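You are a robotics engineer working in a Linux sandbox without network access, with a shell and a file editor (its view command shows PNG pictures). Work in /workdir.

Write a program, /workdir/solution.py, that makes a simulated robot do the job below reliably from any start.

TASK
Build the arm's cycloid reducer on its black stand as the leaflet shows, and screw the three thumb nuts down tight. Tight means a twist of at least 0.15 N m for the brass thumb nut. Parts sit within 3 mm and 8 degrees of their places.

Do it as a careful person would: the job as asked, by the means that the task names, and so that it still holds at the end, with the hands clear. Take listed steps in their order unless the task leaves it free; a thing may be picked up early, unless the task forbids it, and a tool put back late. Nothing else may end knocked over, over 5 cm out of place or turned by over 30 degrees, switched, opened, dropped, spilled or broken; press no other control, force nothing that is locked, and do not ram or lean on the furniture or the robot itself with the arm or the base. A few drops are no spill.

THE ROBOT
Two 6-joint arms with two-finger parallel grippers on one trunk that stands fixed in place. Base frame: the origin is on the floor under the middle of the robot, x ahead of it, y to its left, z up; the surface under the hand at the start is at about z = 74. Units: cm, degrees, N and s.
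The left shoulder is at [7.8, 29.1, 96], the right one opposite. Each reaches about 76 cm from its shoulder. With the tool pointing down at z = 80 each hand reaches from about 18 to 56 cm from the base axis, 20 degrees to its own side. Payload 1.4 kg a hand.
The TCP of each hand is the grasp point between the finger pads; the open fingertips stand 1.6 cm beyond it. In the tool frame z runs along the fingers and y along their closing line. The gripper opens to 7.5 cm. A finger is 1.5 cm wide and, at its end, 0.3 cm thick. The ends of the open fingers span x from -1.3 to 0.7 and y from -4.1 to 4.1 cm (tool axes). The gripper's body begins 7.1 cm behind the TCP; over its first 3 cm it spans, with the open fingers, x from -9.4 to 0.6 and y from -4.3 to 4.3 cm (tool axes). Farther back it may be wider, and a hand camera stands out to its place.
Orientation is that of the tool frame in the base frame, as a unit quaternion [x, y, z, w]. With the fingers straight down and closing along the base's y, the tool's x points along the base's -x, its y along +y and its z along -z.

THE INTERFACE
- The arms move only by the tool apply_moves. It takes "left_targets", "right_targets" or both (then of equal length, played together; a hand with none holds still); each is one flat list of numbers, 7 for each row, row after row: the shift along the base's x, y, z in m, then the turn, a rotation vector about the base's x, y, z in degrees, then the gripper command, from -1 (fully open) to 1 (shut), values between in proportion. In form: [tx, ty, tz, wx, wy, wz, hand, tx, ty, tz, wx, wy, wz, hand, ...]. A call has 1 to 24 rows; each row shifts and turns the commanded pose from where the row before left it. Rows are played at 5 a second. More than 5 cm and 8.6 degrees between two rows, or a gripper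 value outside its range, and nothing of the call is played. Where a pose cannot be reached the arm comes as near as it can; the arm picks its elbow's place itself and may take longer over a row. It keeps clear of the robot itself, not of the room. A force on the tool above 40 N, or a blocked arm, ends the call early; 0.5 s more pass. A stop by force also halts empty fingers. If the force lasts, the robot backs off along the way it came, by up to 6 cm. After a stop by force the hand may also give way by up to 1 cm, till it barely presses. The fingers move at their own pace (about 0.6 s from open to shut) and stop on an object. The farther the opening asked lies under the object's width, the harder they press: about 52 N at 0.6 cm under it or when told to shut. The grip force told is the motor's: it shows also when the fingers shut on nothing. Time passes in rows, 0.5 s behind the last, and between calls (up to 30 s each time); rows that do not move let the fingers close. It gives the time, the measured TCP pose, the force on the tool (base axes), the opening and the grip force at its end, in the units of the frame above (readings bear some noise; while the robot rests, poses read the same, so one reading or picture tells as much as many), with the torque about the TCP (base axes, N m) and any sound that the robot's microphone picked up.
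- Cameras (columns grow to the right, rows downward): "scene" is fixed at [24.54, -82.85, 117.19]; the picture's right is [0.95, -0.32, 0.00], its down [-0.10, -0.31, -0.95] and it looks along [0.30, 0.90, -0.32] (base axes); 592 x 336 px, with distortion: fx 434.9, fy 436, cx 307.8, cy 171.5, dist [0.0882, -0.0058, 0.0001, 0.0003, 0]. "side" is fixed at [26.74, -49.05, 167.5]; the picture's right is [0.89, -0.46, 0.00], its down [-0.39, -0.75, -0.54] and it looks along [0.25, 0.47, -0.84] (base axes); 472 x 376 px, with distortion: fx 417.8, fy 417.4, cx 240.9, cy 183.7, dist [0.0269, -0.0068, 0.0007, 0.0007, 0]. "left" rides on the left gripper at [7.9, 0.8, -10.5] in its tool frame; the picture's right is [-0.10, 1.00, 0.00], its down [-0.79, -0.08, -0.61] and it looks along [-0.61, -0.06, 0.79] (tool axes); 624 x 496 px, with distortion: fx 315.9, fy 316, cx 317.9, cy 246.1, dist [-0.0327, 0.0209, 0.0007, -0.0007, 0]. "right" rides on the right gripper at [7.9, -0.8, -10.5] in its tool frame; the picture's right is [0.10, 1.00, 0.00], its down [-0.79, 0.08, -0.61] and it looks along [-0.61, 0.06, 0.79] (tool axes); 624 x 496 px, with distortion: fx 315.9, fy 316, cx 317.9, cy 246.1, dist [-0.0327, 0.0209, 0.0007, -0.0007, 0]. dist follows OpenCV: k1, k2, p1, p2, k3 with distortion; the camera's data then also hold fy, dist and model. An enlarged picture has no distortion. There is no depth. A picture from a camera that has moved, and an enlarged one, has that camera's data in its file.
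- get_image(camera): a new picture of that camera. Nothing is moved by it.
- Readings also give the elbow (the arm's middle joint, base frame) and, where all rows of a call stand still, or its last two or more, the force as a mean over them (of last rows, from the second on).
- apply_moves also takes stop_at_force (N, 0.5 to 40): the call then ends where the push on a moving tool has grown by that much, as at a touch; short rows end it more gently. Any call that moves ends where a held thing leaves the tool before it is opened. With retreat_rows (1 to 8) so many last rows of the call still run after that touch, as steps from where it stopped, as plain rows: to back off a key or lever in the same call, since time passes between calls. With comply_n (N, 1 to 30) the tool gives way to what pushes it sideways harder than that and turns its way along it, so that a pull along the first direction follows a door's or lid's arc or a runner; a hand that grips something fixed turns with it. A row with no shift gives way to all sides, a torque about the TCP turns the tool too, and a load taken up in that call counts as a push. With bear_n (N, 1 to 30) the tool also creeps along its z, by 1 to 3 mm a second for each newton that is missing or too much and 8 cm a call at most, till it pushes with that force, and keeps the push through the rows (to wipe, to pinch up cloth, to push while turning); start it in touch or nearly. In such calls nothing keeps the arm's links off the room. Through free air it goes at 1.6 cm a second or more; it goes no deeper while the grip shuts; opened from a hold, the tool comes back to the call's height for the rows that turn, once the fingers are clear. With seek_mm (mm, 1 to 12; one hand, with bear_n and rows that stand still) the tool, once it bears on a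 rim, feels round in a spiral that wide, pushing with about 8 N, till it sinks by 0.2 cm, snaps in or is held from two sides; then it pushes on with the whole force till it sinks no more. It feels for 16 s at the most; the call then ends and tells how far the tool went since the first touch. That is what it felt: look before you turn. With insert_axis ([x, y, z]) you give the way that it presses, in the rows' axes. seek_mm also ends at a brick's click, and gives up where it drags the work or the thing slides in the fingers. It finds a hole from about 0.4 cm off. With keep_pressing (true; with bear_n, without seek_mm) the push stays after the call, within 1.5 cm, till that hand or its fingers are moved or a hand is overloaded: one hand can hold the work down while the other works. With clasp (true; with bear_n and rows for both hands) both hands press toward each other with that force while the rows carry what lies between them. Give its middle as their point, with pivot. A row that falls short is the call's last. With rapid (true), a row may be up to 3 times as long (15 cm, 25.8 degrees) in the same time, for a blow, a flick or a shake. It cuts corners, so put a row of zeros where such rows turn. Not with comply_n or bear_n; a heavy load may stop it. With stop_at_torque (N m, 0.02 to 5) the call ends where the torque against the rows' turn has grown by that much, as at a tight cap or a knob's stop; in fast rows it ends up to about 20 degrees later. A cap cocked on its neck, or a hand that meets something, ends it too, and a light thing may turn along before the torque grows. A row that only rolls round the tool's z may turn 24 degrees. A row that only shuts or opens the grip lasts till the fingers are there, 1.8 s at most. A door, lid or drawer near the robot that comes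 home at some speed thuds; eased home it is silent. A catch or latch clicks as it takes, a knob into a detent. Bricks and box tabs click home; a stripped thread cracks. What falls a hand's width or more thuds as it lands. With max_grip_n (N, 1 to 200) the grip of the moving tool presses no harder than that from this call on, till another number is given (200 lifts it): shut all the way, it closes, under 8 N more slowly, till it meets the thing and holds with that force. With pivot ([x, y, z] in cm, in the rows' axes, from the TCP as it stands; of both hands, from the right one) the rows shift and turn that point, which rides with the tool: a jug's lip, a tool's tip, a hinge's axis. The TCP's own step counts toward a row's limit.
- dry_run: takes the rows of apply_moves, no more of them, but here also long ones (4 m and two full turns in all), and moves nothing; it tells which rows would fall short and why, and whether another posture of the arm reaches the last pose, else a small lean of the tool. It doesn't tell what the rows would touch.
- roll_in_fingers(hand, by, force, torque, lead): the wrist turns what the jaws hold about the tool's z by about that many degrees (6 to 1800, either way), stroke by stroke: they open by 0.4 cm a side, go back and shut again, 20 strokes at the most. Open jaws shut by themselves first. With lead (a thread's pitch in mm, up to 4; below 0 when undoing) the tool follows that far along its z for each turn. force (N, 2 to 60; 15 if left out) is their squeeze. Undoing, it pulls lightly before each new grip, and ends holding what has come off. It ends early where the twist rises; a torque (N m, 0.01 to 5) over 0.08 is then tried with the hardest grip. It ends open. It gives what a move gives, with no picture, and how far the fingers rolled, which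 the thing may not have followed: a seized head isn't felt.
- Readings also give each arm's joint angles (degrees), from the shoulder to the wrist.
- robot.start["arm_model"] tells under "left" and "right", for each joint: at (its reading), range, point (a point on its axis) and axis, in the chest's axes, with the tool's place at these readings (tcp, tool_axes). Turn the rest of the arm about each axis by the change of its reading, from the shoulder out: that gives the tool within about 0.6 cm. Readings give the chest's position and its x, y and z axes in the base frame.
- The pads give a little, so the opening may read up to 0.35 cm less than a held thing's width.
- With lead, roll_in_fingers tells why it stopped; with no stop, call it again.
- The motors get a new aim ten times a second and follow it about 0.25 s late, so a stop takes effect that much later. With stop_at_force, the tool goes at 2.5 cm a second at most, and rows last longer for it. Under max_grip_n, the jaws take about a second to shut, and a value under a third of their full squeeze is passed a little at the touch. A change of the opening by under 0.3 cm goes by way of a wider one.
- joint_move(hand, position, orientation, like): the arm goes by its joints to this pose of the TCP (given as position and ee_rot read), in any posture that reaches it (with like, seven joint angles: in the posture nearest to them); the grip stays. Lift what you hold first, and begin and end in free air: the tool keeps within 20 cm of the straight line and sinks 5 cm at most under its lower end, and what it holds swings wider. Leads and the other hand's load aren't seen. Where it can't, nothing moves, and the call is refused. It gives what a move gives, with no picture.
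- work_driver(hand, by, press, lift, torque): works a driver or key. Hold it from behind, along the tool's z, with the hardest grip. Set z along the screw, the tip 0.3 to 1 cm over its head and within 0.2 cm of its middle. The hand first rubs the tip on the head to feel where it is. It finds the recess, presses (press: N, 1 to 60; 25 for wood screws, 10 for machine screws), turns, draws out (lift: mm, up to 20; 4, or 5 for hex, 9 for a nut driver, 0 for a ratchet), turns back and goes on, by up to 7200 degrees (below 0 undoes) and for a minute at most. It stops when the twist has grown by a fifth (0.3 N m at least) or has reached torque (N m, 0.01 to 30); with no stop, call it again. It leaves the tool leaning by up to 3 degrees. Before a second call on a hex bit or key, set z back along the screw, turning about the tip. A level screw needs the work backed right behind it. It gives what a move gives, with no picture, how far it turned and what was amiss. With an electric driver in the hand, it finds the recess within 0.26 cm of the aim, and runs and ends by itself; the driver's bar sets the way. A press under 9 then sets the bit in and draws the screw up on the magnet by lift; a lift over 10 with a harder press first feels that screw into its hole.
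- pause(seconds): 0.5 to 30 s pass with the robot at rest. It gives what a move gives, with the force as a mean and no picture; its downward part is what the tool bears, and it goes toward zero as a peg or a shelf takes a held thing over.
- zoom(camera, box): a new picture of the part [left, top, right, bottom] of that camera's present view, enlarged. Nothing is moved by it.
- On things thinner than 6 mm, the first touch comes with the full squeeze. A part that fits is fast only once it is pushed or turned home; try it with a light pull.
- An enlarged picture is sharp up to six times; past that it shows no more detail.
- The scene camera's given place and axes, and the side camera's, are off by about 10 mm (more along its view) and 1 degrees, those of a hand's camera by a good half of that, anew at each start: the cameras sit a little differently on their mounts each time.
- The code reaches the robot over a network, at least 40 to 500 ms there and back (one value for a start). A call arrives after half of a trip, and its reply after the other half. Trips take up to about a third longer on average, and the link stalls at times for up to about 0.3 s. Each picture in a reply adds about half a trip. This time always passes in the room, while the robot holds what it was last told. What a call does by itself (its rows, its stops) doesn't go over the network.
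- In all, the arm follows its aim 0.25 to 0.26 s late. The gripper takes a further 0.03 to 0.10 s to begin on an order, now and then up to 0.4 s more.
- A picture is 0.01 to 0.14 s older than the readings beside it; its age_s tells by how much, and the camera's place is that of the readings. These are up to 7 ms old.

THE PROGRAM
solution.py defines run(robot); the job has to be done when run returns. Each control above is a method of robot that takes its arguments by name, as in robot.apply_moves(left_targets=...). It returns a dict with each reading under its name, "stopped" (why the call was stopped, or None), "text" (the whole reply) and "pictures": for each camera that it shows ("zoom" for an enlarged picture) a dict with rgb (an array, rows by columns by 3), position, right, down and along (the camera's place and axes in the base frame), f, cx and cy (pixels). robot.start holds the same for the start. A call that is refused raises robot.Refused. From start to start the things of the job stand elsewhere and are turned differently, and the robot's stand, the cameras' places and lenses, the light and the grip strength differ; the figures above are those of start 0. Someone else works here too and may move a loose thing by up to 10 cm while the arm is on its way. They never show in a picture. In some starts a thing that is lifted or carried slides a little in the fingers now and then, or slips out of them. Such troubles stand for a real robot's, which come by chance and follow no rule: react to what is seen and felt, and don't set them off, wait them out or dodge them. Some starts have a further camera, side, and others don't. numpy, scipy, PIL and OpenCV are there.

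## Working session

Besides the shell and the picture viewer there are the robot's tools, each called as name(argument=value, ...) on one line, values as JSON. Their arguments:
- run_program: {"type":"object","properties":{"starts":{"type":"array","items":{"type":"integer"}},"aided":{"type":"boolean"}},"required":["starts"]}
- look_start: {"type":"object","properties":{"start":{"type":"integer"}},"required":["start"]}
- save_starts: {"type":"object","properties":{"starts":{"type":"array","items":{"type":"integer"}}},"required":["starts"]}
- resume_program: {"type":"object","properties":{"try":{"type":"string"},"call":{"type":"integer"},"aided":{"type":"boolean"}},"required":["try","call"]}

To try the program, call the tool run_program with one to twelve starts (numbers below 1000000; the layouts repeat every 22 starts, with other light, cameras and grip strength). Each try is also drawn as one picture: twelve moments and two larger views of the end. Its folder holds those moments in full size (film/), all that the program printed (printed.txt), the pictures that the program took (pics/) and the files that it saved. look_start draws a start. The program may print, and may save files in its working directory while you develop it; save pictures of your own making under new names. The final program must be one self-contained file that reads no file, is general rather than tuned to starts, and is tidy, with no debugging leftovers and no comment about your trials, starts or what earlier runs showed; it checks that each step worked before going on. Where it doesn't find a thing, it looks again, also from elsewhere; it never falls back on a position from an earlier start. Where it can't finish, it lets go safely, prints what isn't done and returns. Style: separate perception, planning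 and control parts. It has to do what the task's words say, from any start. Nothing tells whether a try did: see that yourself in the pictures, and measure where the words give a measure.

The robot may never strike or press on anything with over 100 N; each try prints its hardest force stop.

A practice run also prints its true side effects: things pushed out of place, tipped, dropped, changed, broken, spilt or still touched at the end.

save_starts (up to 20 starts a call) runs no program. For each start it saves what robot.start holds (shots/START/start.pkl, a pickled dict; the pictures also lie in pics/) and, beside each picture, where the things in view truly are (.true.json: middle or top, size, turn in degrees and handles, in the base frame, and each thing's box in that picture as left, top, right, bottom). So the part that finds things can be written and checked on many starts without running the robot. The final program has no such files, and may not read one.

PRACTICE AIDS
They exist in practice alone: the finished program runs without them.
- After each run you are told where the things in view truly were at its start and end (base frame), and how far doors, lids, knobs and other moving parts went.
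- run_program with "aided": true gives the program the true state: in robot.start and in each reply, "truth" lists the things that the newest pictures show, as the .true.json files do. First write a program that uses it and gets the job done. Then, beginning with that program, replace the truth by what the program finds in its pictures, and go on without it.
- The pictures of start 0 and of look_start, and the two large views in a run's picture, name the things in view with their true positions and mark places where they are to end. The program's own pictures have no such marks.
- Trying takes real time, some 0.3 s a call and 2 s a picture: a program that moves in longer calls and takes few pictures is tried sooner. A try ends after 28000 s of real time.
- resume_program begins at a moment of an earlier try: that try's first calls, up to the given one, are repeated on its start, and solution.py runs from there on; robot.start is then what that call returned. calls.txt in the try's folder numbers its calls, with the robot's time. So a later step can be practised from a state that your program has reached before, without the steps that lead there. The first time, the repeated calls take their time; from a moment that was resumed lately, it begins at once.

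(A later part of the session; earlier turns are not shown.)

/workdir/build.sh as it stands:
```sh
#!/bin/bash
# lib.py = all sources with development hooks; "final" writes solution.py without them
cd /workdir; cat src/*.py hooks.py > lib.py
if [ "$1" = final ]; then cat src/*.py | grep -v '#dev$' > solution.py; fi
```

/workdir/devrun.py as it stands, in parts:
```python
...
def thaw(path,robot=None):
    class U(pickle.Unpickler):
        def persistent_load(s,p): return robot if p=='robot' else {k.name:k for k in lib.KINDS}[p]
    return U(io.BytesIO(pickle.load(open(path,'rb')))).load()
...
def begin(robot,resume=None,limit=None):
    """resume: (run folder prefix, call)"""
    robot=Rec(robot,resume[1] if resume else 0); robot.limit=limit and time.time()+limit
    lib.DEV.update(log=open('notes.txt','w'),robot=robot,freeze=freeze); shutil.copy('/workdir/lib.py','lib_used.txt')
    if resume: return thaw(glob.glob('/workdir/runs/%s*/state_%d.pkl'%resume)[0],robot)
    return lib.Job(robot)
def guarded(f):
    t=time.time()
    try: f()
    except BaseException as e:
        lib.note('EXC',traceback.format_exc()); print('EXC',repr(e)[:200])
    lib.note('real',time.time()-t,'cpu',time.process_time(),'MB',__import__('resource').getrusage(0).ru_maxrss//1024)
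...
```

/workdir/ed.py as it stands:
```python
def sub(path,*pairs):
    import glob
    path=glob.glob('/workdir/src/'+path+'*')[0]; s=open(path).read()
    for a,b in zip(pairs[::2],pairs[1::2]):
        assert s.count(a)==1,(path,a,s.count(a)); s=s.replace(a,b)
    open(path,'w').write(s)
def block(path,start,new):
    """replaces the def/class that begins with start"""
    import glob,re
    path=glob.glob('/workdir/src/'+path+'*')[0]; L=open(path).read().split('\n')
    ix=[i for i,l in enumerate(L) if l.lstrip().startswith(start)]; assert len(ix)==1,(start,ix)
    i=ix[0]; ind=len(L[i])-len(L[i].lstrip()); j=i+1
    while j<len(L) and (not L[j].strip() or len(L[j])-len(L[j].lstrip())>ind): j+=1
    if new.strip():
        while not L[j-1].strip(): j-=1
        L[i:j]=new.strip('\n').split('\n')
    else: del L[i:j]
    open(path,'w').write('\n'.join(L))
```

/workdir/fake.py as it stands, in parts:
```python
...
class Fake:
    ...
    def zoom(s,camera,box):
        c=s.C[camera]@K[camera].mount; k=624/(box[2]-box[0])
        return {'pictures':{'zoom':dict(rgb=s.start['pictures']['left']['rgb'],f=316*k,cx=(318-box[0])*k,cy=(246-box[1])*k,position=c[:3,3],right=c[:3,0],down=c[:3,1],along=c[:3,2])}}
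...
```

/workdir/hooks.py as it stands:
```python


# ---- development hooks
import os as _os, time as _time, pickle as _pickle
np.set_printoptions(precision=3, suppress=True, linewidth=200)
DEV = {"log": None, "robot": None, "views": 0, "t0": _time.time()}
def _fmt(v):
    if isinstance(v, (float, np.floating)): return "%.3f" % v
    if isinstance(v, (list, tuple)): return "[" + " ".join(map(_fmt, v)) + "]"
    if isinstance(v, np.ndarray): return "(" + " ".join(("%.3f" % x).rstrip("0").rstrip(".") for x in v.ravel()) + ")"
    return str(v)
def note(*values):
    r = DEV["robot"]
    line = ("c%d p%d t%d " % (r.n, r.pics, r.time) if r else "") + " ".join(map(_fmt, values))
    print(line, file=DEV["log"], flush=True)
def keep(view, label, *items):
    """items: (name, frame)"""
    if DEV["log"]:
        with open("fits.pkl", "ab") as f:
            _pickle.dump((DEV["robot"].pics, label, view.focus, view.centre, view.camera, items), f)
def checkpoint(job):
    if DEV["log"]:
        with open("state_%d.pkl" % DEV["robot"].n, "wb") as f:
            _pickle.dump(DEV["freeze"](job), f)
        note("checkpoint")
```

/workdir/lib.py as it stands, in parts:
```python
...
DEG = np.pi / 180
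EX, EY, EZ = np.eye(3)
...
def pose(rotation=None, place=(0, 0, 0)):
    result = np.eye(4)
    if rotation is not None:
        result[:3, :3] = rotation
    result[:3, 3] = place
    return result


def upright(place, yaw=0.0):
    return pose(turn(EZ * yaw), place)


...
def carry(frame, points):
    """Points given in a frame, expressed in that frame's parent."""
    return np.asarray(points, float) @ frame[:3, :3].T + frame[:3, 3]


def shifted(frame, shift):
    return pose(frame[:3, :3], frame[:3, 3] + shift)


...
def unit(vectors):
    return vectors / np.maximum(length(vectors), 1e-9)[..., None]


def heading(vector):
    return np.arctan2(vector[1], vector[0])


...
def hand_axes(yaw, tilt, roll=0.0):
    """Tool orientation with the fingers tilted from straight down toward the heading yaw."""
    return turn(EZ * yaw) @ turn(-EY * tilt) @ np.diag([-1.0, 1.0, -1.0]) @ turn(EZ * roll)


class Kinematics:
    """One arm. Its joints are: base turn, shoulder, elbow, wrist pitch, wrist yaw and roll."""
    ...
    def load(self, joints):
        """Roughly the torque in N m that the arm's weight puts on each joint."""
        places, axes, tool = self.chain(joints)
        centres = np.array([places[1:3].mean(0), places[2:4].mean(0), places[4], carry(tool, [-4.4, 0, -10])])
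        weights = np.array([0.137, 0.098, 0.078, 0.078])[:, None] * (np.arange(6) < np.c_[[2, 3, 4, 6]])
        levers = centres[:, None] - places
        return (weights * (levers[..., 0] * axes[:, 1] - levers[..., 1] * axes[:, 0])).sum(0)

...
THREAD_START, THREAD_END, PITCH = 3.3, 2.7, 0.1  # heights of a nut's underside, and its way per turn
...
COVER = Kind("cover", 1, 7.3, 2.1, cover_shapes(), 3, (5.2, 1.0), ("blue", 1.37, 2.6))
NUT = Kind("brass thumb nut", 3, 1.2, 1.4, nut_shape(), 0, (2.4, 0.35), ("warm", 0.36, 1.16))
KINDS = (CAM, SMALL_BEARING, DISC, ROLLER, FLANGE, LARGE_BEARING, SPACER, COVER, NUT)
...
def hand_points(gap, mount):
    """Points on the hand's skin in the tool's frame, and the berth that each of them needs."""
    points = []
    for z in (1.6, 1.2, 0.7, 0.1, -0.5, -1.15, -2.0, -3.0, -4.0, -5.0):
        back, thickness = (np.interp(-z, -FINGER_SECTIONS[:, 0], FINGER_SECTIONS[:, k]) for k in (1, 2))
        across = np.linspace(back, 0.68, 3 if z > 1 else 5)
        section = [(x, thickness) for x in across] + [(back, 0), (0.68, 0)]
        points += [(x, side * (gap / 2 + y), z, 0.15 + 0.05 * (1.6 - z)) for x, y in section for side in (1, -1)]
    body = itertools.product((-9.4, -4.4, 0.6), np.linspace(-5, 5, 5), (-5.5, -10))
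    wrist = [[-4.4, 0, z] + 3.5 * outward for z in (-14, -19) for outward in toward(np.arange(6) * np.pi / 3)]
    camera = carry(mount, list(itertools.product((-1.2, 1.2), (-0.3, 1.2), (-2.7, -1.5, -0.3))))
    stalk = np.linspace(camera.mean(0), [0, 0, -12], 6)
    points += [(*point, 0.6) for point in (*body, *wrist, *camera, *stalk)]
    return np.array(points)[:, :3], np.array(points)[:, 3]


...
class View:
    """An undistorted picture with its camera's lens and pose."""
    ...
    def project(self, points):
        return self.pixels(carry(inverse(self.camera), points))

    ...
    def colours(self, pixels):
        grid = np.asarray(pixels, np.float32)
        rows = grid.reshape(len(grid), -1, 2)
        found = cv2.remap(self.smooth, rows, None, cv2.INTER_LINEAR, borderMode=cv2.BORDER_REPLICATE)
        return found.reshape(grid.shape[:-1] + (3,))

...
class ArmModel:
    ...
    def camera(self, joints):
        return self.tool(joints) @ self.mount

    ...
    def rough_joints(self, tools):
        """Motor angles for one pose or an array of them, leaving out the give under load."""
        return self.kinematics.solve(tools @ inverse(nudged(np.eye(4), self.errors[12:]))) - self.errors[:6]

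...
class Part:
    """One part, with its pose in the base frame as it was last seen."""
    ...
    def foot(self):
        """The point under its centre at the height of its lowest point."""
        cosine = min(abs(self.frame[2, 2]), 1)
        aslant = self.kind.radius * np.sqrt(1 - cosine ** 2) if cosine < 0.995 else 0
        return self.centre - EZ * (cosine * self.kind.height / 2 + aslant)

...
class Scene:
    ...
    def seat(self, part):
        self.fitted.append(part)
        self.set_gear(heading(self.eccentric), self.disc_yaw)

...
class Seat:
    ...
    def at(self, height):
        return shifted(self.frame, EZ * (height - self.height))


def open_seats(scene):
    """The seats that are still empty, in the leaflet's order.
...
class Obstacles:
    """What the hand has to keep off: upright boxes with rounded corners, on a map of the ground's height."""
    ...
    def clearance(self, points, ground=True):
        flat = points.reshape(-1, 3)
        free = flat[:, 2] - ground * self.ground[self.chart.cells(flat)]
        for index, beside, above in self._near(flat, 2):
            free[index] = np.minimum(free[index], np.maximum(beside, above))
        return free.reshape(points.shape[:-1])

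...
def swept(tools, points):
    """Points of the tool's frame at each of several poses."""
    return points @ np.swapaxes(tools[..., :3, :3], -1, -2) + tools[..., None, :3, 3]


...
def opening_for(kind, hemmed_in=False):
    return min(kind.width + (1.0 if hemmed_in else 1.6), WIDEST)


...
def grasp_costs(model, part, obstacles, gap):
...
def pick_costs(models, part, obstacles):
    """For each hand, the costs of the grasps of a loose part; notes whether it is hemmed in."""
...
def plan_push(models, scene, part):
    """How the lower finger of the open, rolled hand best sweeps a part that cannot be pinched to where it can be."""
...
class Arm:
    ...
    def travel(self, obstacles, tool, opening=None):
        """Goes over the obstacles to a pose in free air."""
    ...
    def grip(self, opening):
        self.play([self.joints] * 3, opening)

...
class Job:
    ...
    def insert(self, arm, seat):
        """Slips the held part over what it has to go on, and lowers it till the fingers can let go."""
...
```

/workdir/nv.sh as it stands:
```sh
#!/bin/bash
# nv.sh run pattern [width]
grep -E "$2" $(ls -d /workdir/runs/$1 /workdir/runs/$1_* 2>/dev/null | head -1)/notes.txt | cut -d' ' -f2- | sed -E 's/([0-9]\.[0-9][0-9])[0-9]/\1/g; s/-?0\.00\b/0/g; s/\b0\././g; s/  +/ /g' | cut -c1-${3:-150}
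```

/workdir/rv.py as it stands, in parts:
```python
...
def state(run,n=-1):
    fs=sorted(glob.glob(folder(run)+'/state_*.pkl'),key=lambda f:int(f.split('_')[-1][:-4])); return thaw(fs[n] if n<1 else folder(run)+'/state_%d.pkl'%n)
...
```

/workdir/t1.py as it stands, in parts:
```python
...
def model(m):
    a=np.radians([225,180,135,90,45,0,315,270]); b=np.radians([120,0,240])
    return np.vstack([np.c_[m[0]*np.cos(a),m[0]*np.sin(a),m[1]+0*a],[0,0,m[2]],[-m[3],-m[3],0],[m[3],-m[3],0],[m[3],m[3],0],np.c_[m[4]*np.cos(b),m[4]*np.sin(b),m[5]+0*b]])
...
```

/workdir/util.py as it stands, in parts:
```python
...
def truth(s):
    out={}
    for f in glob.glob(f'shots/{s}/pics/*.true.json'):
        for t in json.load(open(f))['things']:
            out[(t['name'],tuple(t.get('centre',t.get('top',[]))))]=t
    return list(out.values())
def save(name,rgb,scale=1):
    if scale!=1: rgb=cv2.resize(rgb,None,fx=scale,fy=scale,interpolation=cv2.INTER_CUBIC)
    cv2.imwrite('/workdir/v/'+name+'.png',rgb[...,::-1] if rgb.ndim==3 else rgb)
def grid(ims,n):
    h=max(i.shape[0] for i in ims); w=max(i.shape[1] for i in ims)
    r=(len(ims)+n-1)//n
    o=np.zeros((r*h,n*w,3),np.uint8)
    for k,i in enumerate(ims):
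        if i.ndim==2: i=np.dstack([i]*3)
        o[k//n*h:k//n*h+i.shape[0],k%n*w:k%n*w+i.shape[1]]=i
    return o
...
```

```bash
cd /workdir; cat > solution.py <<'E'
import sys; sys.path.insert(0,'/workdir')
from devrun import *
from lib import *
def run(robot):
    job=begin(robot,None,600); robot=job.robot; arm=job.arms['right']; out=[]
    def f():
        for yaw,tilt,roll in ((-20,60,0),(-20,60,90),(-20,60,-90),(-70,80,0)):
            tool=pose(hand_axes(yaw*DEG,tilt*DEG,roll*DEG),(48,-48,108) if yaw>-50 else (38,-60,112))
            arm.travel(Obstacles(job.scene),tool)
            p=robot.start['pictures']['scene']; cam=pose(np.c_[p['right'],p['down'],p['along']],p['position'])
            px=View(p,cam).project(carry(arm.tool,[0,0,-11])); h=np.array([148,84])*(1.6 if yaw>-50 else 2)
            px=np.clip(px,h,[592,336]-h)
            q=robot.zoom(camera='scene',box=np.r_[px-h,px+h].tolist())['pictures']['zoom']; out.append((q,arm.tool))
        pickle.dump(out,open('hand.pkl','wb'))
    guarded(f)
E
./build.sh
```

```text
(no output)
```

run_program(starts=[0], aided=true)

```text
start 0: the program ran to its end; ended at 23 s after 11 calls; force stops 0; side effects: none; picture: runs/022_start0/film.png
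truly, at the start (base frame, cm): eccentric cam middle [41.4, 19.0, 74.5], turned 7.0 degrees; small red bearing middle [26.5, -0.8, 74.5], turned 127.0 degrees; lobed disc middle [55.3, 38.6, 74.5], turned -25.0 degrees; bronze roller middle [33.9, 9.0, 74.9], turned 54.0 degrees; bronze roller middle [49.7, -18.8, 74.9], turned -14.0 degrees; bronze roller middle [49.5, -5.4, 74.9], turned -179.0 degrees; bronze roller middle [32.0, -17.4, 74.9], turned -54.0 degrees; bronze roller middle [53.7, -6.0, 74.9], turned -45.0 degrees; bronze roller middle [40.2, -20.6, 75.9], turned -166.0 degrees; bronze roller middle [36.8, 3.1, 74.9], turned 52.0 degrees; bronze roller middle [59.0, -1.7, 74.9], turned -89.0 degrees; output flange middle [35.5, 20.1, 76.1], turned 113.0 degrees; large black bearing middle [46.6, 27.7, 74.5], turned -23.0 degrees; reducer cover middle [72.4, 19.7, 75.0], turned 25.0 degrees; white spacer middle [51.5, -29.3, 74.9], turned -133.0 degrees; white spacer middle [58.6, -18.6, 74.9], turned 95.0 degrees
truly, at the end (base frame, cm): eccentric cam middle [41.4, 19.0, 74.5], turned 7.0 degrees; small red bearing middle [26.5, -0.8, 74.5], turned 127.0 degrees; lobed disc middle [55.3, 38.6, 74.5], turned -25.0 degrees; bronze roller middle [33.9, 9.0, 74.9], turned 54.0 degrees; bronze roller middle [49.7, -18.8, 74.9], turned -14.0 degrees; bronze roller middle [49.5, -5.4, 74.9], turned -179.0 degrees; bronze roller middle [32.0, -17.4, 74.9], turned -54.0 degrees; bronze roller middle [53.7, -6.0, 74.9], turned -45.0 degrees; bronze roller middle [40.2, -20.6, 75.9], turned -166.0 degrees; bronze roller middle [36.8, 3.1, 74.9], turned 52.0 degrees; bronze roller middle [59.0, -1.7, 74.9], turned -89.0 degrees; output flange middle [35.5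, 20.1, 76.1], turned 113.0 degrees; large black bearing middle [46.6, 27.7, 74.5], turned -23.0 degrees; reducer cover middle [72.4, 19.7, 75.0], turned 25.0 degrees; white spacer middle [51.5, -29.3, 74.9], turned -133.0 degrees; white spacer middle [58.6, -18.6, 74.9], turned 95.0 degrees
```

```bash
cd /workdir; cat > t52.py <<'E'
from rv import *
out=pickle.load(open('runs/022_start0/hand.pkl','rb')); ims=[]
P,b=hand_points(7.5,Kinematics('right').mount)
for q,tool in out:
    v=View(q,pose(np.c_[q['right'],q['down'],q['along']],q['position']))
    im=cv2.resize(q['rgb'],None,fx=1.2,fy=1.2,interpolation=cv2.INTER_CUBIC); im=(255*(im/255.)**.6).astype(np.uint8)
    for p in v.project(carry(tool,P)): cv2.circle(im,tuple((p*1.2).astype(int).tolist()),1,(255,0,0),-1)
    ims.append(im)
save('a',grid(ims,2))
E
python t52.py
```

```text
(no output)
```

View /workdir/v/a.png

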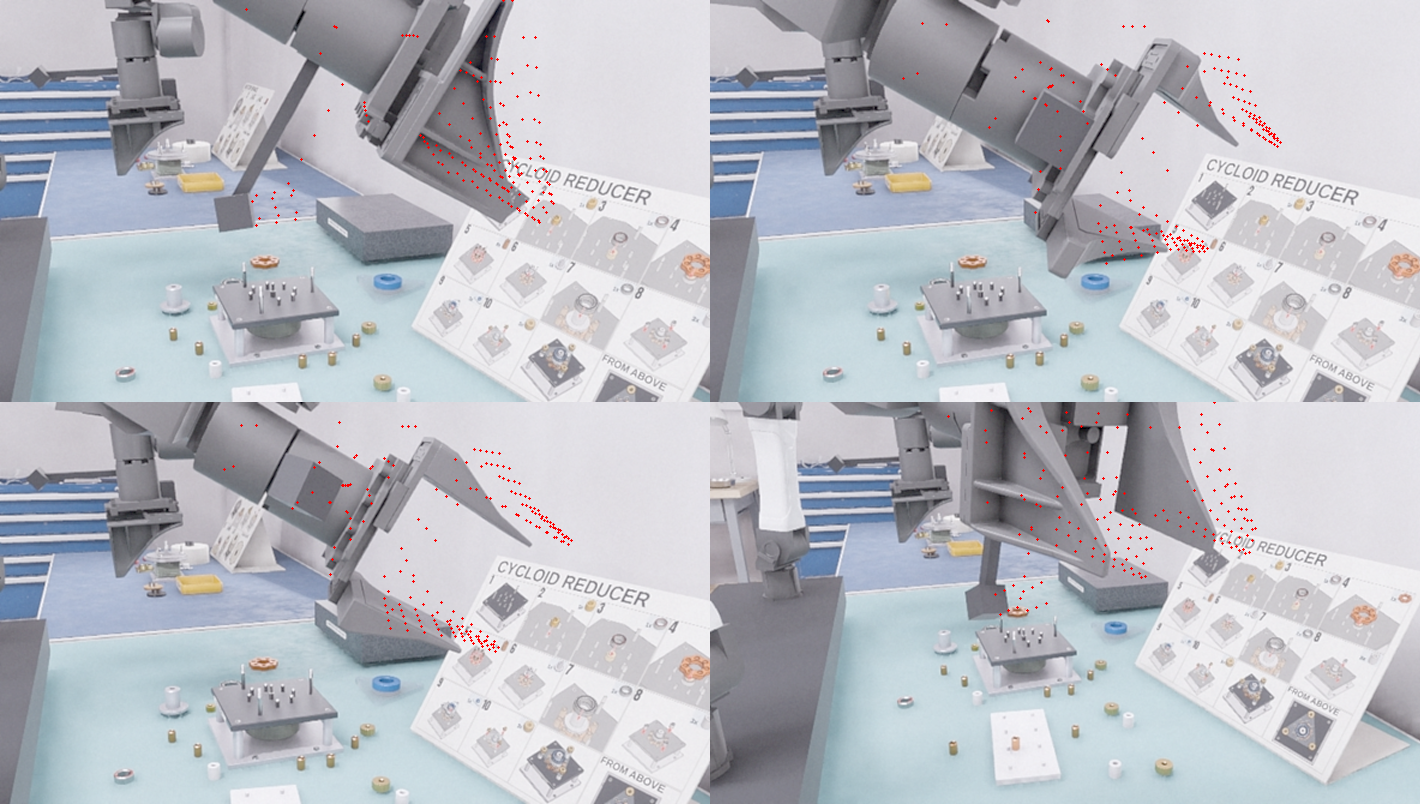

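```bash
cd /workdir; python - <<'E'
from ed import *
sub('25','''    stalk = np.linspace(camera.mean(0), [0, 0, -12], 6)
    points += [(*point, 0.6) for point in (*body, *wrist, *camera, *stalk)]
''','''    points += [(*point, 0.6) for point in (*body, *wrist, *camera)]
    points += [(*point, 1.3) for point in np.linspace([7.5, mount[1, 3], -12.2], [-0.5, 0, -12.3], 9)]
''')
E
./build.sh; cat t34.py | head -20; cat > t53.py <<'E'
from rv import *
import time,copy
def full(sc):
    f=copy.deepcopy(sc,{id(k):k for k in KINDS}); f.loose=[]
    for s in open_seats(f): f.seat(Part(s.kind,s.frame if s.kind is not NUT else s.at(THREAD_END)))
    return f
if __name__=='__main__':
  for run in sys.argv[1:]:
    job=state(run,0); sc=job.scene; M={h:a.model for h,a in job.arms.items()}; F=Obstacles(full(sc)); print('==',run,sc.stand[:2,3].round(1),round(heading(sc.stand[:,0])/DEG))
    bare=copy.copy(sc); bare.loose=[]; B=Obstacles(bare)
    for p in sc.loose:
        if p.foot[0]<55: continue
        cf=np.min(list(pick_costs(M,p,F).values()))
        if cf<5: continue
        cb=np.min(list(pick_costs(M,p,B).values())); s='%s %s full %.1f bare %.1f%s'%(p.kind.name,p.foot[:2].round(1),cf,cb,'h'*p.hemmed_in)
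        if cb>9 and p.kind is not COVER:
            bare.loose=[p]; q=plan_push(M,bare,p); bare.loose=[]
            if q.hand:
                m=M[q.hand]; P,b=hand_points(7.5,m.mount); end=min(grasp_costs(m,Part(p.kind,shifted(p.frame,q.push)),B,opening_for(p.kind)).min() for m in M.values())
                cl=[(B.clearance(swept(upright(t*q.push)@q.grasp,P))-b+(P[:,2]>0)) for t in(0,.5,1)]
                s+=' | push %.1f end %.1f %s %s %s spare %s %s'%(q.cost,end,q.hand,q.push[:2].round(1),(m.rough_joints(q.grasp)/DEG).round(),np.min(cl,1).round(1),P[cl[0].argmin()].round(0))
        print('  ',s,flush=True)
E
python t53.py 019_start14 019_start8 020_start43 > o1.txt & python t53.py 020_start31 020_start40 020_start32 020_start28 020_start37 017_start20 017_start12 014_start2 014_start3 > o2.txt; wait; cat o1.txt o2.txt
```

```text
from lay import *
lib.note=lambda *a:None
CASES=[(14,NUT,(72,6)),(21,ROLLER,(64,7)),(21,NUT,(74,5)),(18,NUT,(72,0)),(8,NUT,(65,-8)),(0,NUT,(63,2)),(0,ROLLER,(59,-2)),(10,SMALL_BEARING,(59,10)),(20,ROLLER,(59,1)),(8,FLANGE,(75,-8)),(9,SPACER,(74,-12)),(9,NUT,(64,2)),(11,NUT,(70,5))]
def case(s,kind,at):
    sc=layout(s); part=min(sc.spare(kind),key=lambda p:length(p.foot[:2]-at))
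    while True:
        seat=open_seats(sc)[0]; sp=[p for p in sc.spare(seat.kind) if p is not part]
        if seat.kind is kind and not sp: return sc,part
        if sp: sc.loose.remove(sp[0])
        sc.seat(Part(seat.kind,seat.frame))
if __name__=='__main__':
  for c in CASES:
    sc,part=case(*c); k=part.kind; ob=Obstacles(sc,part); out=[]
    for h,m in MODELS.items():
        most=(7.5-k.width)/2-.6
        for a in (0,most,-most):
            T=grasps(part)@upright(a*EY); gap=7.5 if a else opening_for(k); co=posture_costs(m,T,ob,gap); i=np.unravel_index(co.argmin(),co.shape)
            if co.min()<60:
                P,b=hand_points(gap,m.mount); cl=ob.clearance(swept(T[i],P)); j=(b-cl).argmax()
                out.append((co.min(),'%s a%.1f %.1f t%.0f e%.0f clr %.1f at %s'%(h[0],a,co.min(),TILTS[i[0]]/DEG,m.rough_joints(T[i])[2]/DEG,cl[j],P[j].round().astype(int)),a))
== 019_start14 [58.  -0.1] -1
== 020_start31 [53.8 -8.6] 0Traceback (most recent call last):
  File "/workdir/t53.py", line 15, in <module>
    cb=np.min(list(pick_costs(M,p,B).values())); s='%s %s full %.1f bare %.1f%s'%(p.kind.name,p.foot[:2].round(1),cf,cb,'h'*p.hemmed_in)
                                                                                                                        ~~~^~~~~~~~~~~~
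TypeError: can't multiply sequence by non-int of type 'numpy.bool'
Traceback (most recent call last):
  File "/workdir/t53.py", line 15, in <module>
    cb=np.min(list(pick_costs(M,p,B).values())); s='%s %s full %.1f bare %.1f%s'%(p.kind.name,p.foot[:2].round(1),cf,cb,'h'*p.hemmed_in)
                                                                                                                        ~~~^~~~~~~~~~~~
TypeError: can't multiply sequence by non-int of type 'numpy.bool'
```

```bash
cd /workdir; sed -i "s/'h'\*p.hemmed_in/'h'*int(p.hemmed_in)/" t53.py; python t53.py 019_start14 019_start8 020_start43 > o1.txt & python t53.py 020_start31 020_start40 020_start32 020_start28 020_start37 017_start20 017_start12 013_start3 020_start33 017_start0 > o2.txt; wait; cat o1.txt o2.txt
```

```text
== 019_start14 [58.  -0.1] -1
   brass thumb nut [71.   3.6] full 85.3 bare 85.3h | push 53.5 end 1.7 left [1.4 7.9] [-20.  84. -59.  15.   8.  -6.] spare [-1.1 -0.5  1.1] [ 1. -5. -6.]
   white spacer [76.5  5.9] full inf bare inf | push 179.3 end 189.7 left [-2.5 -5.4] [-10.  96. -63. -14. -13. -79.] spare [-1.6 -1.6 -2. ] [  8.   2. -10.]
== 019_start8 [53.2 -9.4] -1
   output flange [74.3 -8. ] full 8.9 bare 8.9h
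   brass thumb nut [65.  -7.8] full 60.0 bare 36.7h | push 27.1 end 0.7 right [ 2.5 -9.7] [ 20.  76. -52.  30.  -3.   1.] spare [-0.6  0.3  1.6] [ 1.  6. -5.]
== 020_start43 [55.   1.4] 1
   brass thumb nut [75.1  5.9] full 71.4 bare 71.4h | push 13.6 end 16.7 left [ 1.5 11.9] [-27.  91. -57. -13.  18.  60.] spare [0.1 0.1 0.1] [ 1. -6. -5.]
   small red bearing [69.3  7.7] full 11.2 bare 11.2 | push 1.1 end 1.4 left [0.3 2. ] [-21.  73. -35.   3.  10.   4.] spare [0.1 0.2 0.2] [ 1. -5. -6.]
   bronze roller [70.8  0.2] full 25.0 bare 25.0 | push 7.8 end 4.8 right [ 0.8 -1.8] [ 22.  85. -58.   9.   3. -10.] spare [0.1 0.1 0.1] [  1.   5. -10.]
   bronze roller [65.3  7.3] full 31.2 bare 31.2h | push 40.0 end 3.1 left [1.9 0.7] [-11.  78. -45.  17. -49.  56.] spare [-0.9 -0.4  0.1] [-3. -5. -2.]
== 020_start31 [53.8 -8.6] 0
   lobed disc [72.3  0.9] full 51.4 bare 51.4h | push 4.9 end 2.5 right [-0.9  3.9] [ 20.  85. -45. -14.  -6.  92.] spare [0.1 0.3 0.1] [ -3.  -3. -14.]
   white spacer [67.8 -3.5] full 61.4 bare 61.4 | push 5.6 end 5.0 right [-1.   1.7] [ 18.  76. -45.   9.   9.  53.] spare [ 0.1 -0.6  0.1] [  1.  -5. -10.]
== 020_start40 [53.6 -6. ] -3
   brass thumb nut [71.9 -2.7] full 83.4 bare 83.4h | push 18.0 end 2.6 right [-1.7  5.8] [ 20.  84. -57.   6.  -1.  93.] spare [ 0.8 -0.2 -0.2] [  1.  -5. -10.]
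== 020_start32 [48.8  7.5] 2
   small red bearing [59.3 11.7] full 42.0 bare 19.0 | push 3.6 end 0.5 left [0.1 6. ] [-20.  71. -46.  43.   8. -17.] spare [0.  0.2 0.2] [ 1. -6. -5.]
== 020_start28 [ 47.5 -21.4] -43
   cover [ 78.  -16.6] full 62.1 bare 62.1h
== 020_start37 [49.7  6.3] 0
   small red bearing [63.2  9.7] full 16.0 bare 15.0h | push 0.6 end 0.5 left [0.9 1.8] [-17.  68. -33.  21.  -6.  16.] spare [0.1 0.5 1. ] [ 1. -6. -5.]
== 017_start20 [47.5  7.5] 2
   bronze roller [57.9  2.7] full 63.8 bare 61.4 | push 22.3 end 4.1 left [ 0.8 12. ] [-28.  79. -64.  50.   6. -20.] spare [-0.2 -0.1  0.4] [ 1. -6. -4.]
== 017_start12 [47.3  7.4] 2
   bronze roller [58.6  6.6] full 25.9 bare 8.1Traceback (most recent call last):
  File "/workdir/t53.py", line 9, in <module>
    job=state(run,0); sc=job.scene; M={h:a.model for h,a in job.arms.items()}; F=Obstacles(full(sc)); print('==',run,sc.stand[:2,3].round(1),round(heading(sc.stand[:,0])/DEG))
                                                                                           ~~~~^^^^
  File "/workdir/t53.py", line 5, in full
    for s in open_seats(f): f.seat(Part(s.kind,s.frame if s.kind is not NUT else s.at(THREAD_END)))
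             ~~~~~~~~~~^^^
  File "/workdir/lib.py", line 1108, in open_seats
    eccentric, disc_yaw = scene.eccentric, scene.disc_yaw
                          ^^^^^^^^^^^^^^^
AttributeError: 'Scene' object has no attribute 'eccentric'
```

```bash
cd /workdir; cat > solution.py <<'E'
import sys; sys.path.insert(0,'/workdir')
from devrun import *
from lib import *
def run(robot):
    job=begin(robot,None,600); robot=job.robot; arm=job.arms['right']; out=[]
    arm.model.errors=thaw(sorted(glob.glob('/workdir/runs/017_start0/state_*'))[0]).arms['right'].model.errors
    def f():
        p=robot.start['pictures']['scene']; cam=pose(np.c_[p['right'],p['down'],p['along']],p['position'])
        mid=np.array([44,-32,112.]); s=unit(mid-cam[:3,3]); z=unit(np.cross(s,EZ)); z=unit(z-.7*EZ); z=unit(z-s*(z@s))
        for axes,gap in ((np.c_[np.cross(s,z),s,z],0),(np.c_[-s,np.cross(z,-s),z],0),(np.c_[-s,np.cross(z,-s),z],7.5),(np.c_[s,np.cross(z,s),z],3)):
            tool=pose(axes,mid-axes@[-2,0,-9])
            arm.travel(Obstacles(job.scene),tool,gap); arm.grip(gap)
            px=View(p,cam).project(carry(arm.tool,[0,0,-11])); h=np.array([148,84])*1.4
            px=np.clip(px,h,[592,336]-h)
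            q=robot.zoom(camera='scene',box=np.r_[px-h,px+h].tolist())['pictures']['zoom']; out.append((q,arm.tool,gap))
        pickle.dump(out,open('hand.pkl','wb'))
    guarded(f)
E
python - <<'E'
import json,glob,numpy as np
for s in (14,21,8,18,20):
    T={}
    for f in glob.glob(f'/workdir/shots/{s}/pics/*.true.json'):
        j=json.load(open(f)); j=j if isinstance(j,list) else j.get('things',j)
        for t in j:
            m=t.get('middle') or t.get('top')
            if m and m[0]>57: T[(t['name'],tuple(m))]=1
    print(s,[(n[-8:],m[:2],round(min(np.hypot(m[0]-6,m[1]-30),np.hypot(m[0]-6,m[1]+30)),1).item()) for n,m in T if abs(m[1])<25])
E
```

```text
14 []
21 []
8 []
18 []
20 []
```

run_program(starts=[0], aided=true)

```text
start 0: the program ran to its end; ended at 25 s after 15 calls; force stops 0; side effects: none; picture: runs/023_start0/film.png
truly, at the start (base frame, cm): eccentric cam middle [41.4, 19.0, 74.5], turned 7.0 degrees; small red bearing middle [26.5, -0.8, 74.5], turned 127.0 degrees; lobed disc middle [55.3, 38.6, 74.5], turned -25.0 degrees; bronze roller middle [33.9, 9.0, 74.9], turned 54.0 degrees; bronze roller middle [49.7, -18.8, 74.9], turned -14.0 degrees; bronze roller middle [49.5, -5.4, 74.9], turned -179.0 degrees; bronze roller middle [32.0, -17.4, 74.9], turned -54.0 degrees; bronze roller middle [53.7, -6.0, 74.9], turned -45.0 degrees; bronze roller middle [40.2, -20.6, 75.9], turned -166.0 degrees; bronze roller middle [36.8, 3.1, 74.9], turned 52.0 degrees; bronze roller middle [59.0, -1.7, 74.9], turned -89.0 degrees; output flange middle [35.5, 20.1, 76.1], turned 113.0 degrees; large black bearing middle [46.6, 27.7, 74.5], turned -23.0 degrees; reducer cover middle [72.4, 19.7, 75.0], turned 25.0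 degrees; white spacer middle [51.5, -29.3, 74.9], turned -133.0 degrees; white spacer middle [58.6, -18.6, 74.9], turned 95.0 degrees
truly, at the end (base frame, cm): eccentric cam middle [41.4, 19.0, 74.5], turned 7.0 degrees; small red bearing middle [26.5, -0.8, 74.5], turned 127.0 degrees; lobed disc middle [55.3, 38.6, 74.5], turned -25.0 degrees; bronze roller middle [33.9, 9.0, 74.9], turned 54.0 degrees; bronze roller middle [49.7, -18.8, 74.9], turned -14.0 degrees; bronze roller middle [49.5, -5.4, 74.9], turned -179.0 degrees; bronze roller middle [32.0, -17.4, 74.9], turned -54.0 degrees; bronze roller middle [53.7, -6.0, 74.9], turned -45.0 degrees; bronze roller middle [40.2, -20.6, 75.9], turned -166.0 degrees; bronze roller middle [36.8, 3.1, 74.9], turned 52.0 degrees; bronze roller middle [59.0, -1.7, 74.9], turned -89.0 degrees; output flange middle [35.5, 20.1, 76.1], turned 113.0 degrees; large black bearing middle [46.6, 27.7, 74.5], turned -23.0 degrees; reducer cover middle [72.4, 19.7, 75.0], turned 25.0 degrees; white spacer middle [51.5, -29.3, 74.9], turned -133.0 degrees; white spacer middle [58.6, -18.6, 74.9], turned 95.0 degrees
```

```bash
cd /workdir; cat > t52.py <<'E'
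from rv import *
out=pickle.load(open('runs/023_start0/hand.pkl','rb')); ims=[]; S=24
for i,(q,tool,gap) in enumerate(out):
    v=View(q,pose(np.c_[q['right'],q['down'],q['along']],q['position']))
    z,u=np.meshgrid(np.arange(-24,5,1/S),np.arange(-12,13,1/S) if i==0 else np.arange(-9,9,1/S))
    P=np.dstack([u,0*u,z]) if i==0 else np.dstack([0*u-3,u,z])
    im=(255*(v.colours(v.project(carry(tool,P)))/255.)**.6).astype(np.uint8)
    for a in range(-24,5):
        for b in range(int(u[0,0]),13): cv2.circle(im,((a+24)*S,int((b-u[0,0])*S)),1+(a%5==0 and b%5==0),(255,0,0) if a and b else (0,0,255),-1)
    ims.append(im)
pad=lambda im:np.pad(im,((0,ims[0].shape[0]-im.shape[0]),(0,0),(0,0)))
save('a',np.vstack([np.hstack([ims[0],pad(ims[1])]),np.hstack(ims[2:])]))
E
python t52.py; ls shots/14 shots/14/*; cat lay.py | head -30
```

```text
shots/14/start.pkl

shots/14:
pics
start.pkl

shots/14/pics:
000_left.json
000_left.png
000_left.true.json
000_right.json
000_right.png
000_right.true.json
000_scene.json
000_scene.png
000_scene.true.json
000_side.json
000_side.png
000_side.true.json
"""layouts for offline planning"""
from rv import *
import lib
ST={5:(48.3,6),10:(48.3,6.2),11:(52.9,1.1),13:(48.2,6.1),15:(48.4,5.9),17:(48.2,6.3),18:(52.7,-3.9),21:(53.4,1.2)}
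NU={5:[(62.5,-6.7),(36.5,11.7),(22.2,-25)],10:[(35,5.5),(33.7,-15.7),(27.5,-9.5)],11:[(68.7,15),(70,5.2),(56,-30.7)],13:[(53.2,-31),(45.5,-32),(27,-5.7)],15:[(58,-15.7),(50.7,-16),(28.5,-3)],17:[(68.2,13),(31.2,-8.5)],18:[(71.7,.2),(55,-25),(35.5,-21.7)],21:[(74,5),(55.5,-18.5),(25.7,-8.7)],14:[(70.7,3.9)],8:[(64.9,-7.7)]}
SP={11:[(68.2,-3.2)],9:[(74,-11.7)],10:[(70.7,-23)],21:[(69.5,-26)],17:[(67,-3.2),(63.5,-10.7)],13:[(67,-8.2)]}
def layout(s):
    sc=Scene(); sc.ground[:]=74; sc.bare[:]=(sc.chart.places[...,0]>20)&(sc.chart.places[...,0]<74)
    extra=[(NUT,p) for p in NU.get(s,[])]+[(SPACER,p) for p in SP.get(s,[])]
    if s in ST: sc.stand=upright((*ST[s],80.2))
    else:
        o=state(('014_start%d' if s in(2,3) else '017_start%d')%s,0).scene; sc.stand=o.stand; extra+=[(p.kind,p.foot[:2]) for p in o.loose if p.kind in(NUT,SPACER)]
        if s not in (1,9,7): sc.ground=o.ground
    sc.set_gear(-np.pi/2)
    for t in truth(s):
        k=[k for k in KINDS if k.name in t['name'] or k is COVER and 'cover' in t['name']]
        if not k: continue
        k=k[0]; c=np.array(t['centre'],float)
        f=upright(c,t['yaw']*DEG)@(pose(turn(EY*np.pi/2),-EX*k.height/2) if t['tilt']>45 else upright(-EZ*k.height/2))
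        if all(length(p.centre-c)>1 for p in sc.loose): sc.loose.append(Part(k,f,1))
    for k,p in extra:
        if all(length(q.foot[:2]-p)>2.5 for q in sc.loose) and sc.missing(k)>0: sc.loose.append(Part(k,upright((*p,74)),1))
    return sc
MODELS={h:ArmModel(h) for h in HANDS}
def review(s,limit=6):
    sc=layout(s); out=[]
    while open_seats(sc):
        seat=open_seats(sc)[0]; n=seat.kind.name.split()[-1][:4]
        if sc.spare(seat.kind):
            p=plan_carry(MODELS,sc,sc.spare(seat.kind),seat); sc.loose.remove(p.part); at='(%.0f,%.0f)'%tuple(p.part.foot[:2])
```

View /workdir/v/a.png

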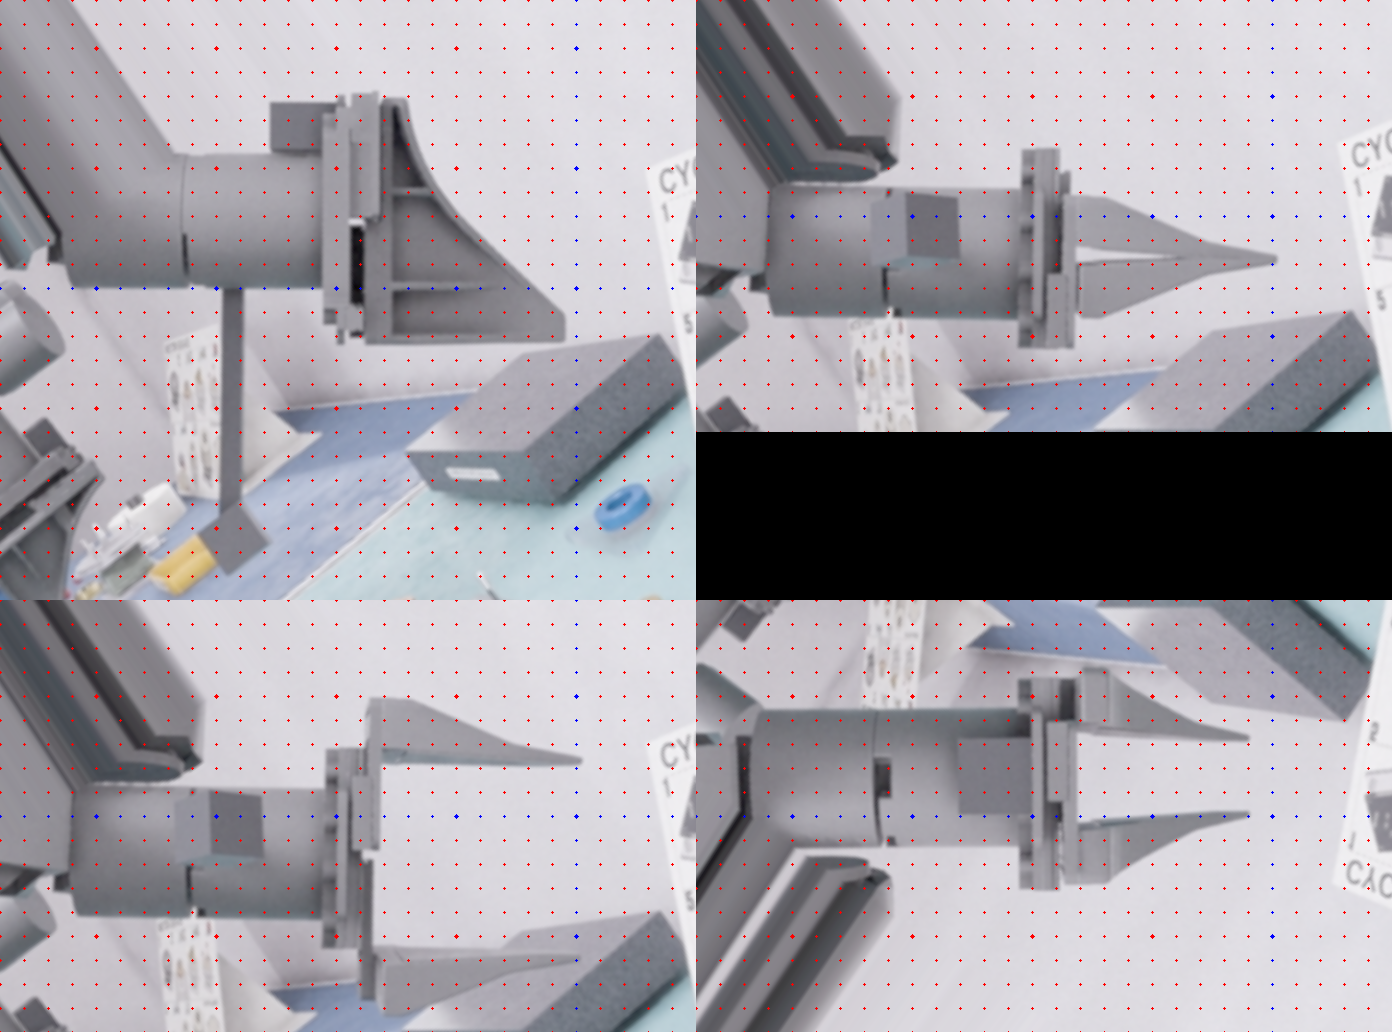

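```bash
cd /workdir; python - <<'E'
from ed import *
sub('25','-3.0, -4.0, -5.0):','-3.0, -4.0, -5.0, -6.6):',
 'np.linspace(-5, 5, 5), (-5.5, -10))','np.linspace(-4.3, 4.3, 5), (-7, -8.8))',
 '''    wrist = [[-4.4, 0, z] + 3.5 * outward for z in (-14, -19) for outward''','''    wrist = [[-4.4, 0, z] + 3 * outward for z in (-12, -15.5, -19) for outward''')
E
./build.sh; python t53.py 019_start14 019_start8 020_start43 > o1.txt & python t53.py 020_start31 020_start40 020_start32 020_start28 020_start37 017_start20 017_start12 020_start33 017_start0 > o2.txt; wait; cat o1.txt o2.txt; python - <<'E'
from rv import *
for s in (14,21,8,18,20,6): print(s,[(t['name'][-7:],t['centre'][:2],round(min(np.hypot(t['centre'][0]-6,t['centre'][1]-y) for y in(30,-30)),1).item()) for t in truth(s) if t['centre'][0]>57 and abs(t['centre'][1])<25])
E
./nv.sh 019_start14 'scan' 330 | grep spacer | head -5
```

```text
== 019_start14 [58.  -0.1] -1
   brass thumb nut [71.   3.6] full 85.3 bare 85.3h | push 45.3 end 1.7 left [1.4 7.9] [-20.  84. -59.  15.   8.  -6.] spare [-0.9 -0.9  0.9] [ 1. -6. -7.]
   white spacer [76.5  5.9] full inf bare inf | push 145.3 end 189.7 left [-2.5 -5.4] [-10.  99. -70.  -8. -13. -85.] spare [-0.4 -0.7 -1.1] [  8.   2. -10.]
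== 019_start8 [53.2 -9.4] -1
   output flange [74.3 -8. ] full 8.9 bare 8.9h
   brass thumb nut [65.  -7.8] full 60.0 bare 36.7h | push 29.4 end 4.8 right [ 2.1 -5.6] [ 19.  77. -55.  32.   1.  -4.] spare [-0.6 -0.2  0.7] [ 1.  6. -5.]
== 020_start43 [55.   1.4] 1
   brass thumb nut [75.1  5.9] full 71.4 bare 71.4h | push 13.6 end 16.7 left [ 1.5 11.9] [-27.  91. -57. -13.  18.  60.] spare [0.1 0.1 0.1] [ 1. -6. -5.]
   small red bearing [69.3  7.7] full 8.8 bare 8.8h
   bronze roller [70.8  0.2] full 48.7 bare 48.7 | push 24.1 end 13.2 right [ 0.8 -1.8] [ 22.  89. -66.  15.   3.  -4.] spare [-0.1 -0.1  0.1] [ 1.  4. -9.]
   bronze roller [65.3  7.3] full 31.2 bare 31.2h | push 40.0 end 3.1 left [1.9 0.7] [-11.  78. -45.  17. -49.  56.] spare [-0.9 -0.4  0.1] [-3. -5. -2.]
== 020_start31 [53.8 -8.6] 0
   lobed disc [72.3  0.9] full 51.4 bare 51.4h | push 5.1 end 2.9 right [-0.5  4. ] [ 22.  83. -39. -21. -14.  83.] spare [0. 0. 0.] [ 1. -6. -5.]
   white spacer [67.8 -3.5] full 48.4 bare 48.4h | push 24.7 end 16.7 right [-1.3  1.5] [ 16.  85. -63.  21.  20.  49.] spare [-0.2 -0.2 -0.3] [  9.  -2. -12.]
== 020_start40 [53.6 -6. ] -3
   brass thumb nut [71.9 -2.7] full 83.4 bare 83.4h | push 5.4 end 2.6 right [  2.2 -11.8] [ 32.  86. -55.  -8. -18. -61.] spare [0.  0.5 0.8] [-4.  4. -9.]
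== 020_start32 [48.8  7.5] 2
   small red bearing [59.3 11.7] full 42.3 bare 19.0 | push 3.5 end 0.3 left [0.1 6. ] [-20.  71. -46.  43.   8. -17.] spare [0.  0.2 0.3] [ 1. -6. -5.]
== 020_start28 [ 47.5 -21.4] -43
   cover [ 78.  -16.6] full 62.1 bare 62.1h
== 020_start37 [49.7  6.3] 0
   small red bearing [63.2  9.7] full 9.0 bare 9.0h
== 017_start20 [47.5  7.5] 2
   bronze roller [57.9  2.7] full 63.8 bare 61.4 | push 22.3 end 4.1 left [ 0.8 12. ] [-28.  79. -64.  50.   6. -20.] spare [-0.2 -0.1  0.4] [ 1. -6. -4.]
== 017_start12 [47.3  7.4] 2
   bronze roller [58.6  6.6] full 23.9 bare 8.1
== 020_start33 [53.5  0.6] -1
   brass thumb nut [69.6  3.9] full 10.8 bare 10.8 | push 22.6 end 1.7 left [1.1 3.8] [-20.  76. -41.   3.   3.  -5.] spare [0.1 0.2 0.6] [  2.   0. -12.]
== 017_start0 [49.   5.8] 0
   bronze roller [59.2 -2.1] full 6.2 bare 6.2h
14 [(' roller', [60.2, -14.3], 56.4), ('r cover', [75.6, 17.0], 70.8)]
21 [('bearing', [67.9, 6.8], 66.1), (' roller', [66.1, -10.0], 63.3), (' roller', [69.3, -0.7], 69.8), (' roller', [63.9, 6.6], 62.4), (' spacer', [61.2, -12.6], 57.9), (' spacer', [69.2, -24.9], 63.4)]
8 [(' flange', [74.7, -7.5], 72.3), ('r cover', [70.9, 7.9], 68.6)]
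18 [('ed disc', [70.2, -11.0], 67.0), (' roller', [68.4, -21.0], 63.0), (' roller', [59.8, -15.7], 55.7), ('r cover', [66.4, 16.2], 62.0)]
20 [(' roller', [58.9, 17.1], 54.5), (' roller', [57.3, -6.9], 56.3), (' roller', [58.9, 1.0], 60.3), (' roller', [69.3, -17.1], 64.6), ('r cover', [70.3, 19.3], 65.2), (' spacer', [57.4, -15.0], 53.5)]
6 [('ric cam', [65.1, 6.3], 63.7), (' flange', [63.9, -8.4], 61.8), ('r cover', [77.3, -19.1], 72.1)]
p24 t102 scan (40 2 74) [[lobed disc (34.23 4.66 73.97) .65 False] [bronze roller (48.21 4.15 73.58) .75 True] [bronze roller (36.63 -13.96 74.01) .72 False] [bronze roller (45.96 -9.97 74.00) .72 False] [white spacer (44.23 -2.70 74.15) .66 False] [bronze roller (46.10 1.01 74.01) .65 False]]
p27 t116 scan (31.6 -10 74) [[bronze roller (36.73 -13.97 74.06) .72 False] [bronze roller (46.09 -9.99 73.98) .70 False] [white spacer (35.02 -24.35 74.20) .67 False]]
p30 t134 scan (46.4 -28 74) [[white spacer (57.97 -37.50 73.98) .59 False] [bronze roller (57.77 -32.80 73.75) .61 False] [bronze roller (48.22 -40.11 73.81) .57 False] [bronze roller (49.36 -33.29 73.78) .57 False]]
p32 t142 scan (38 -32 74) [[bronze roller (49.24 -33.33 73.74) .59 False] [white spacer (35.00 -24.7 73.99) .56 False]]
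p33 t146 scan (69.2 2.8 74) [[cover (77.20 15.14 73.72) .69 False] [white spacer (76.62 6.02 73.89) .48 True]]
```

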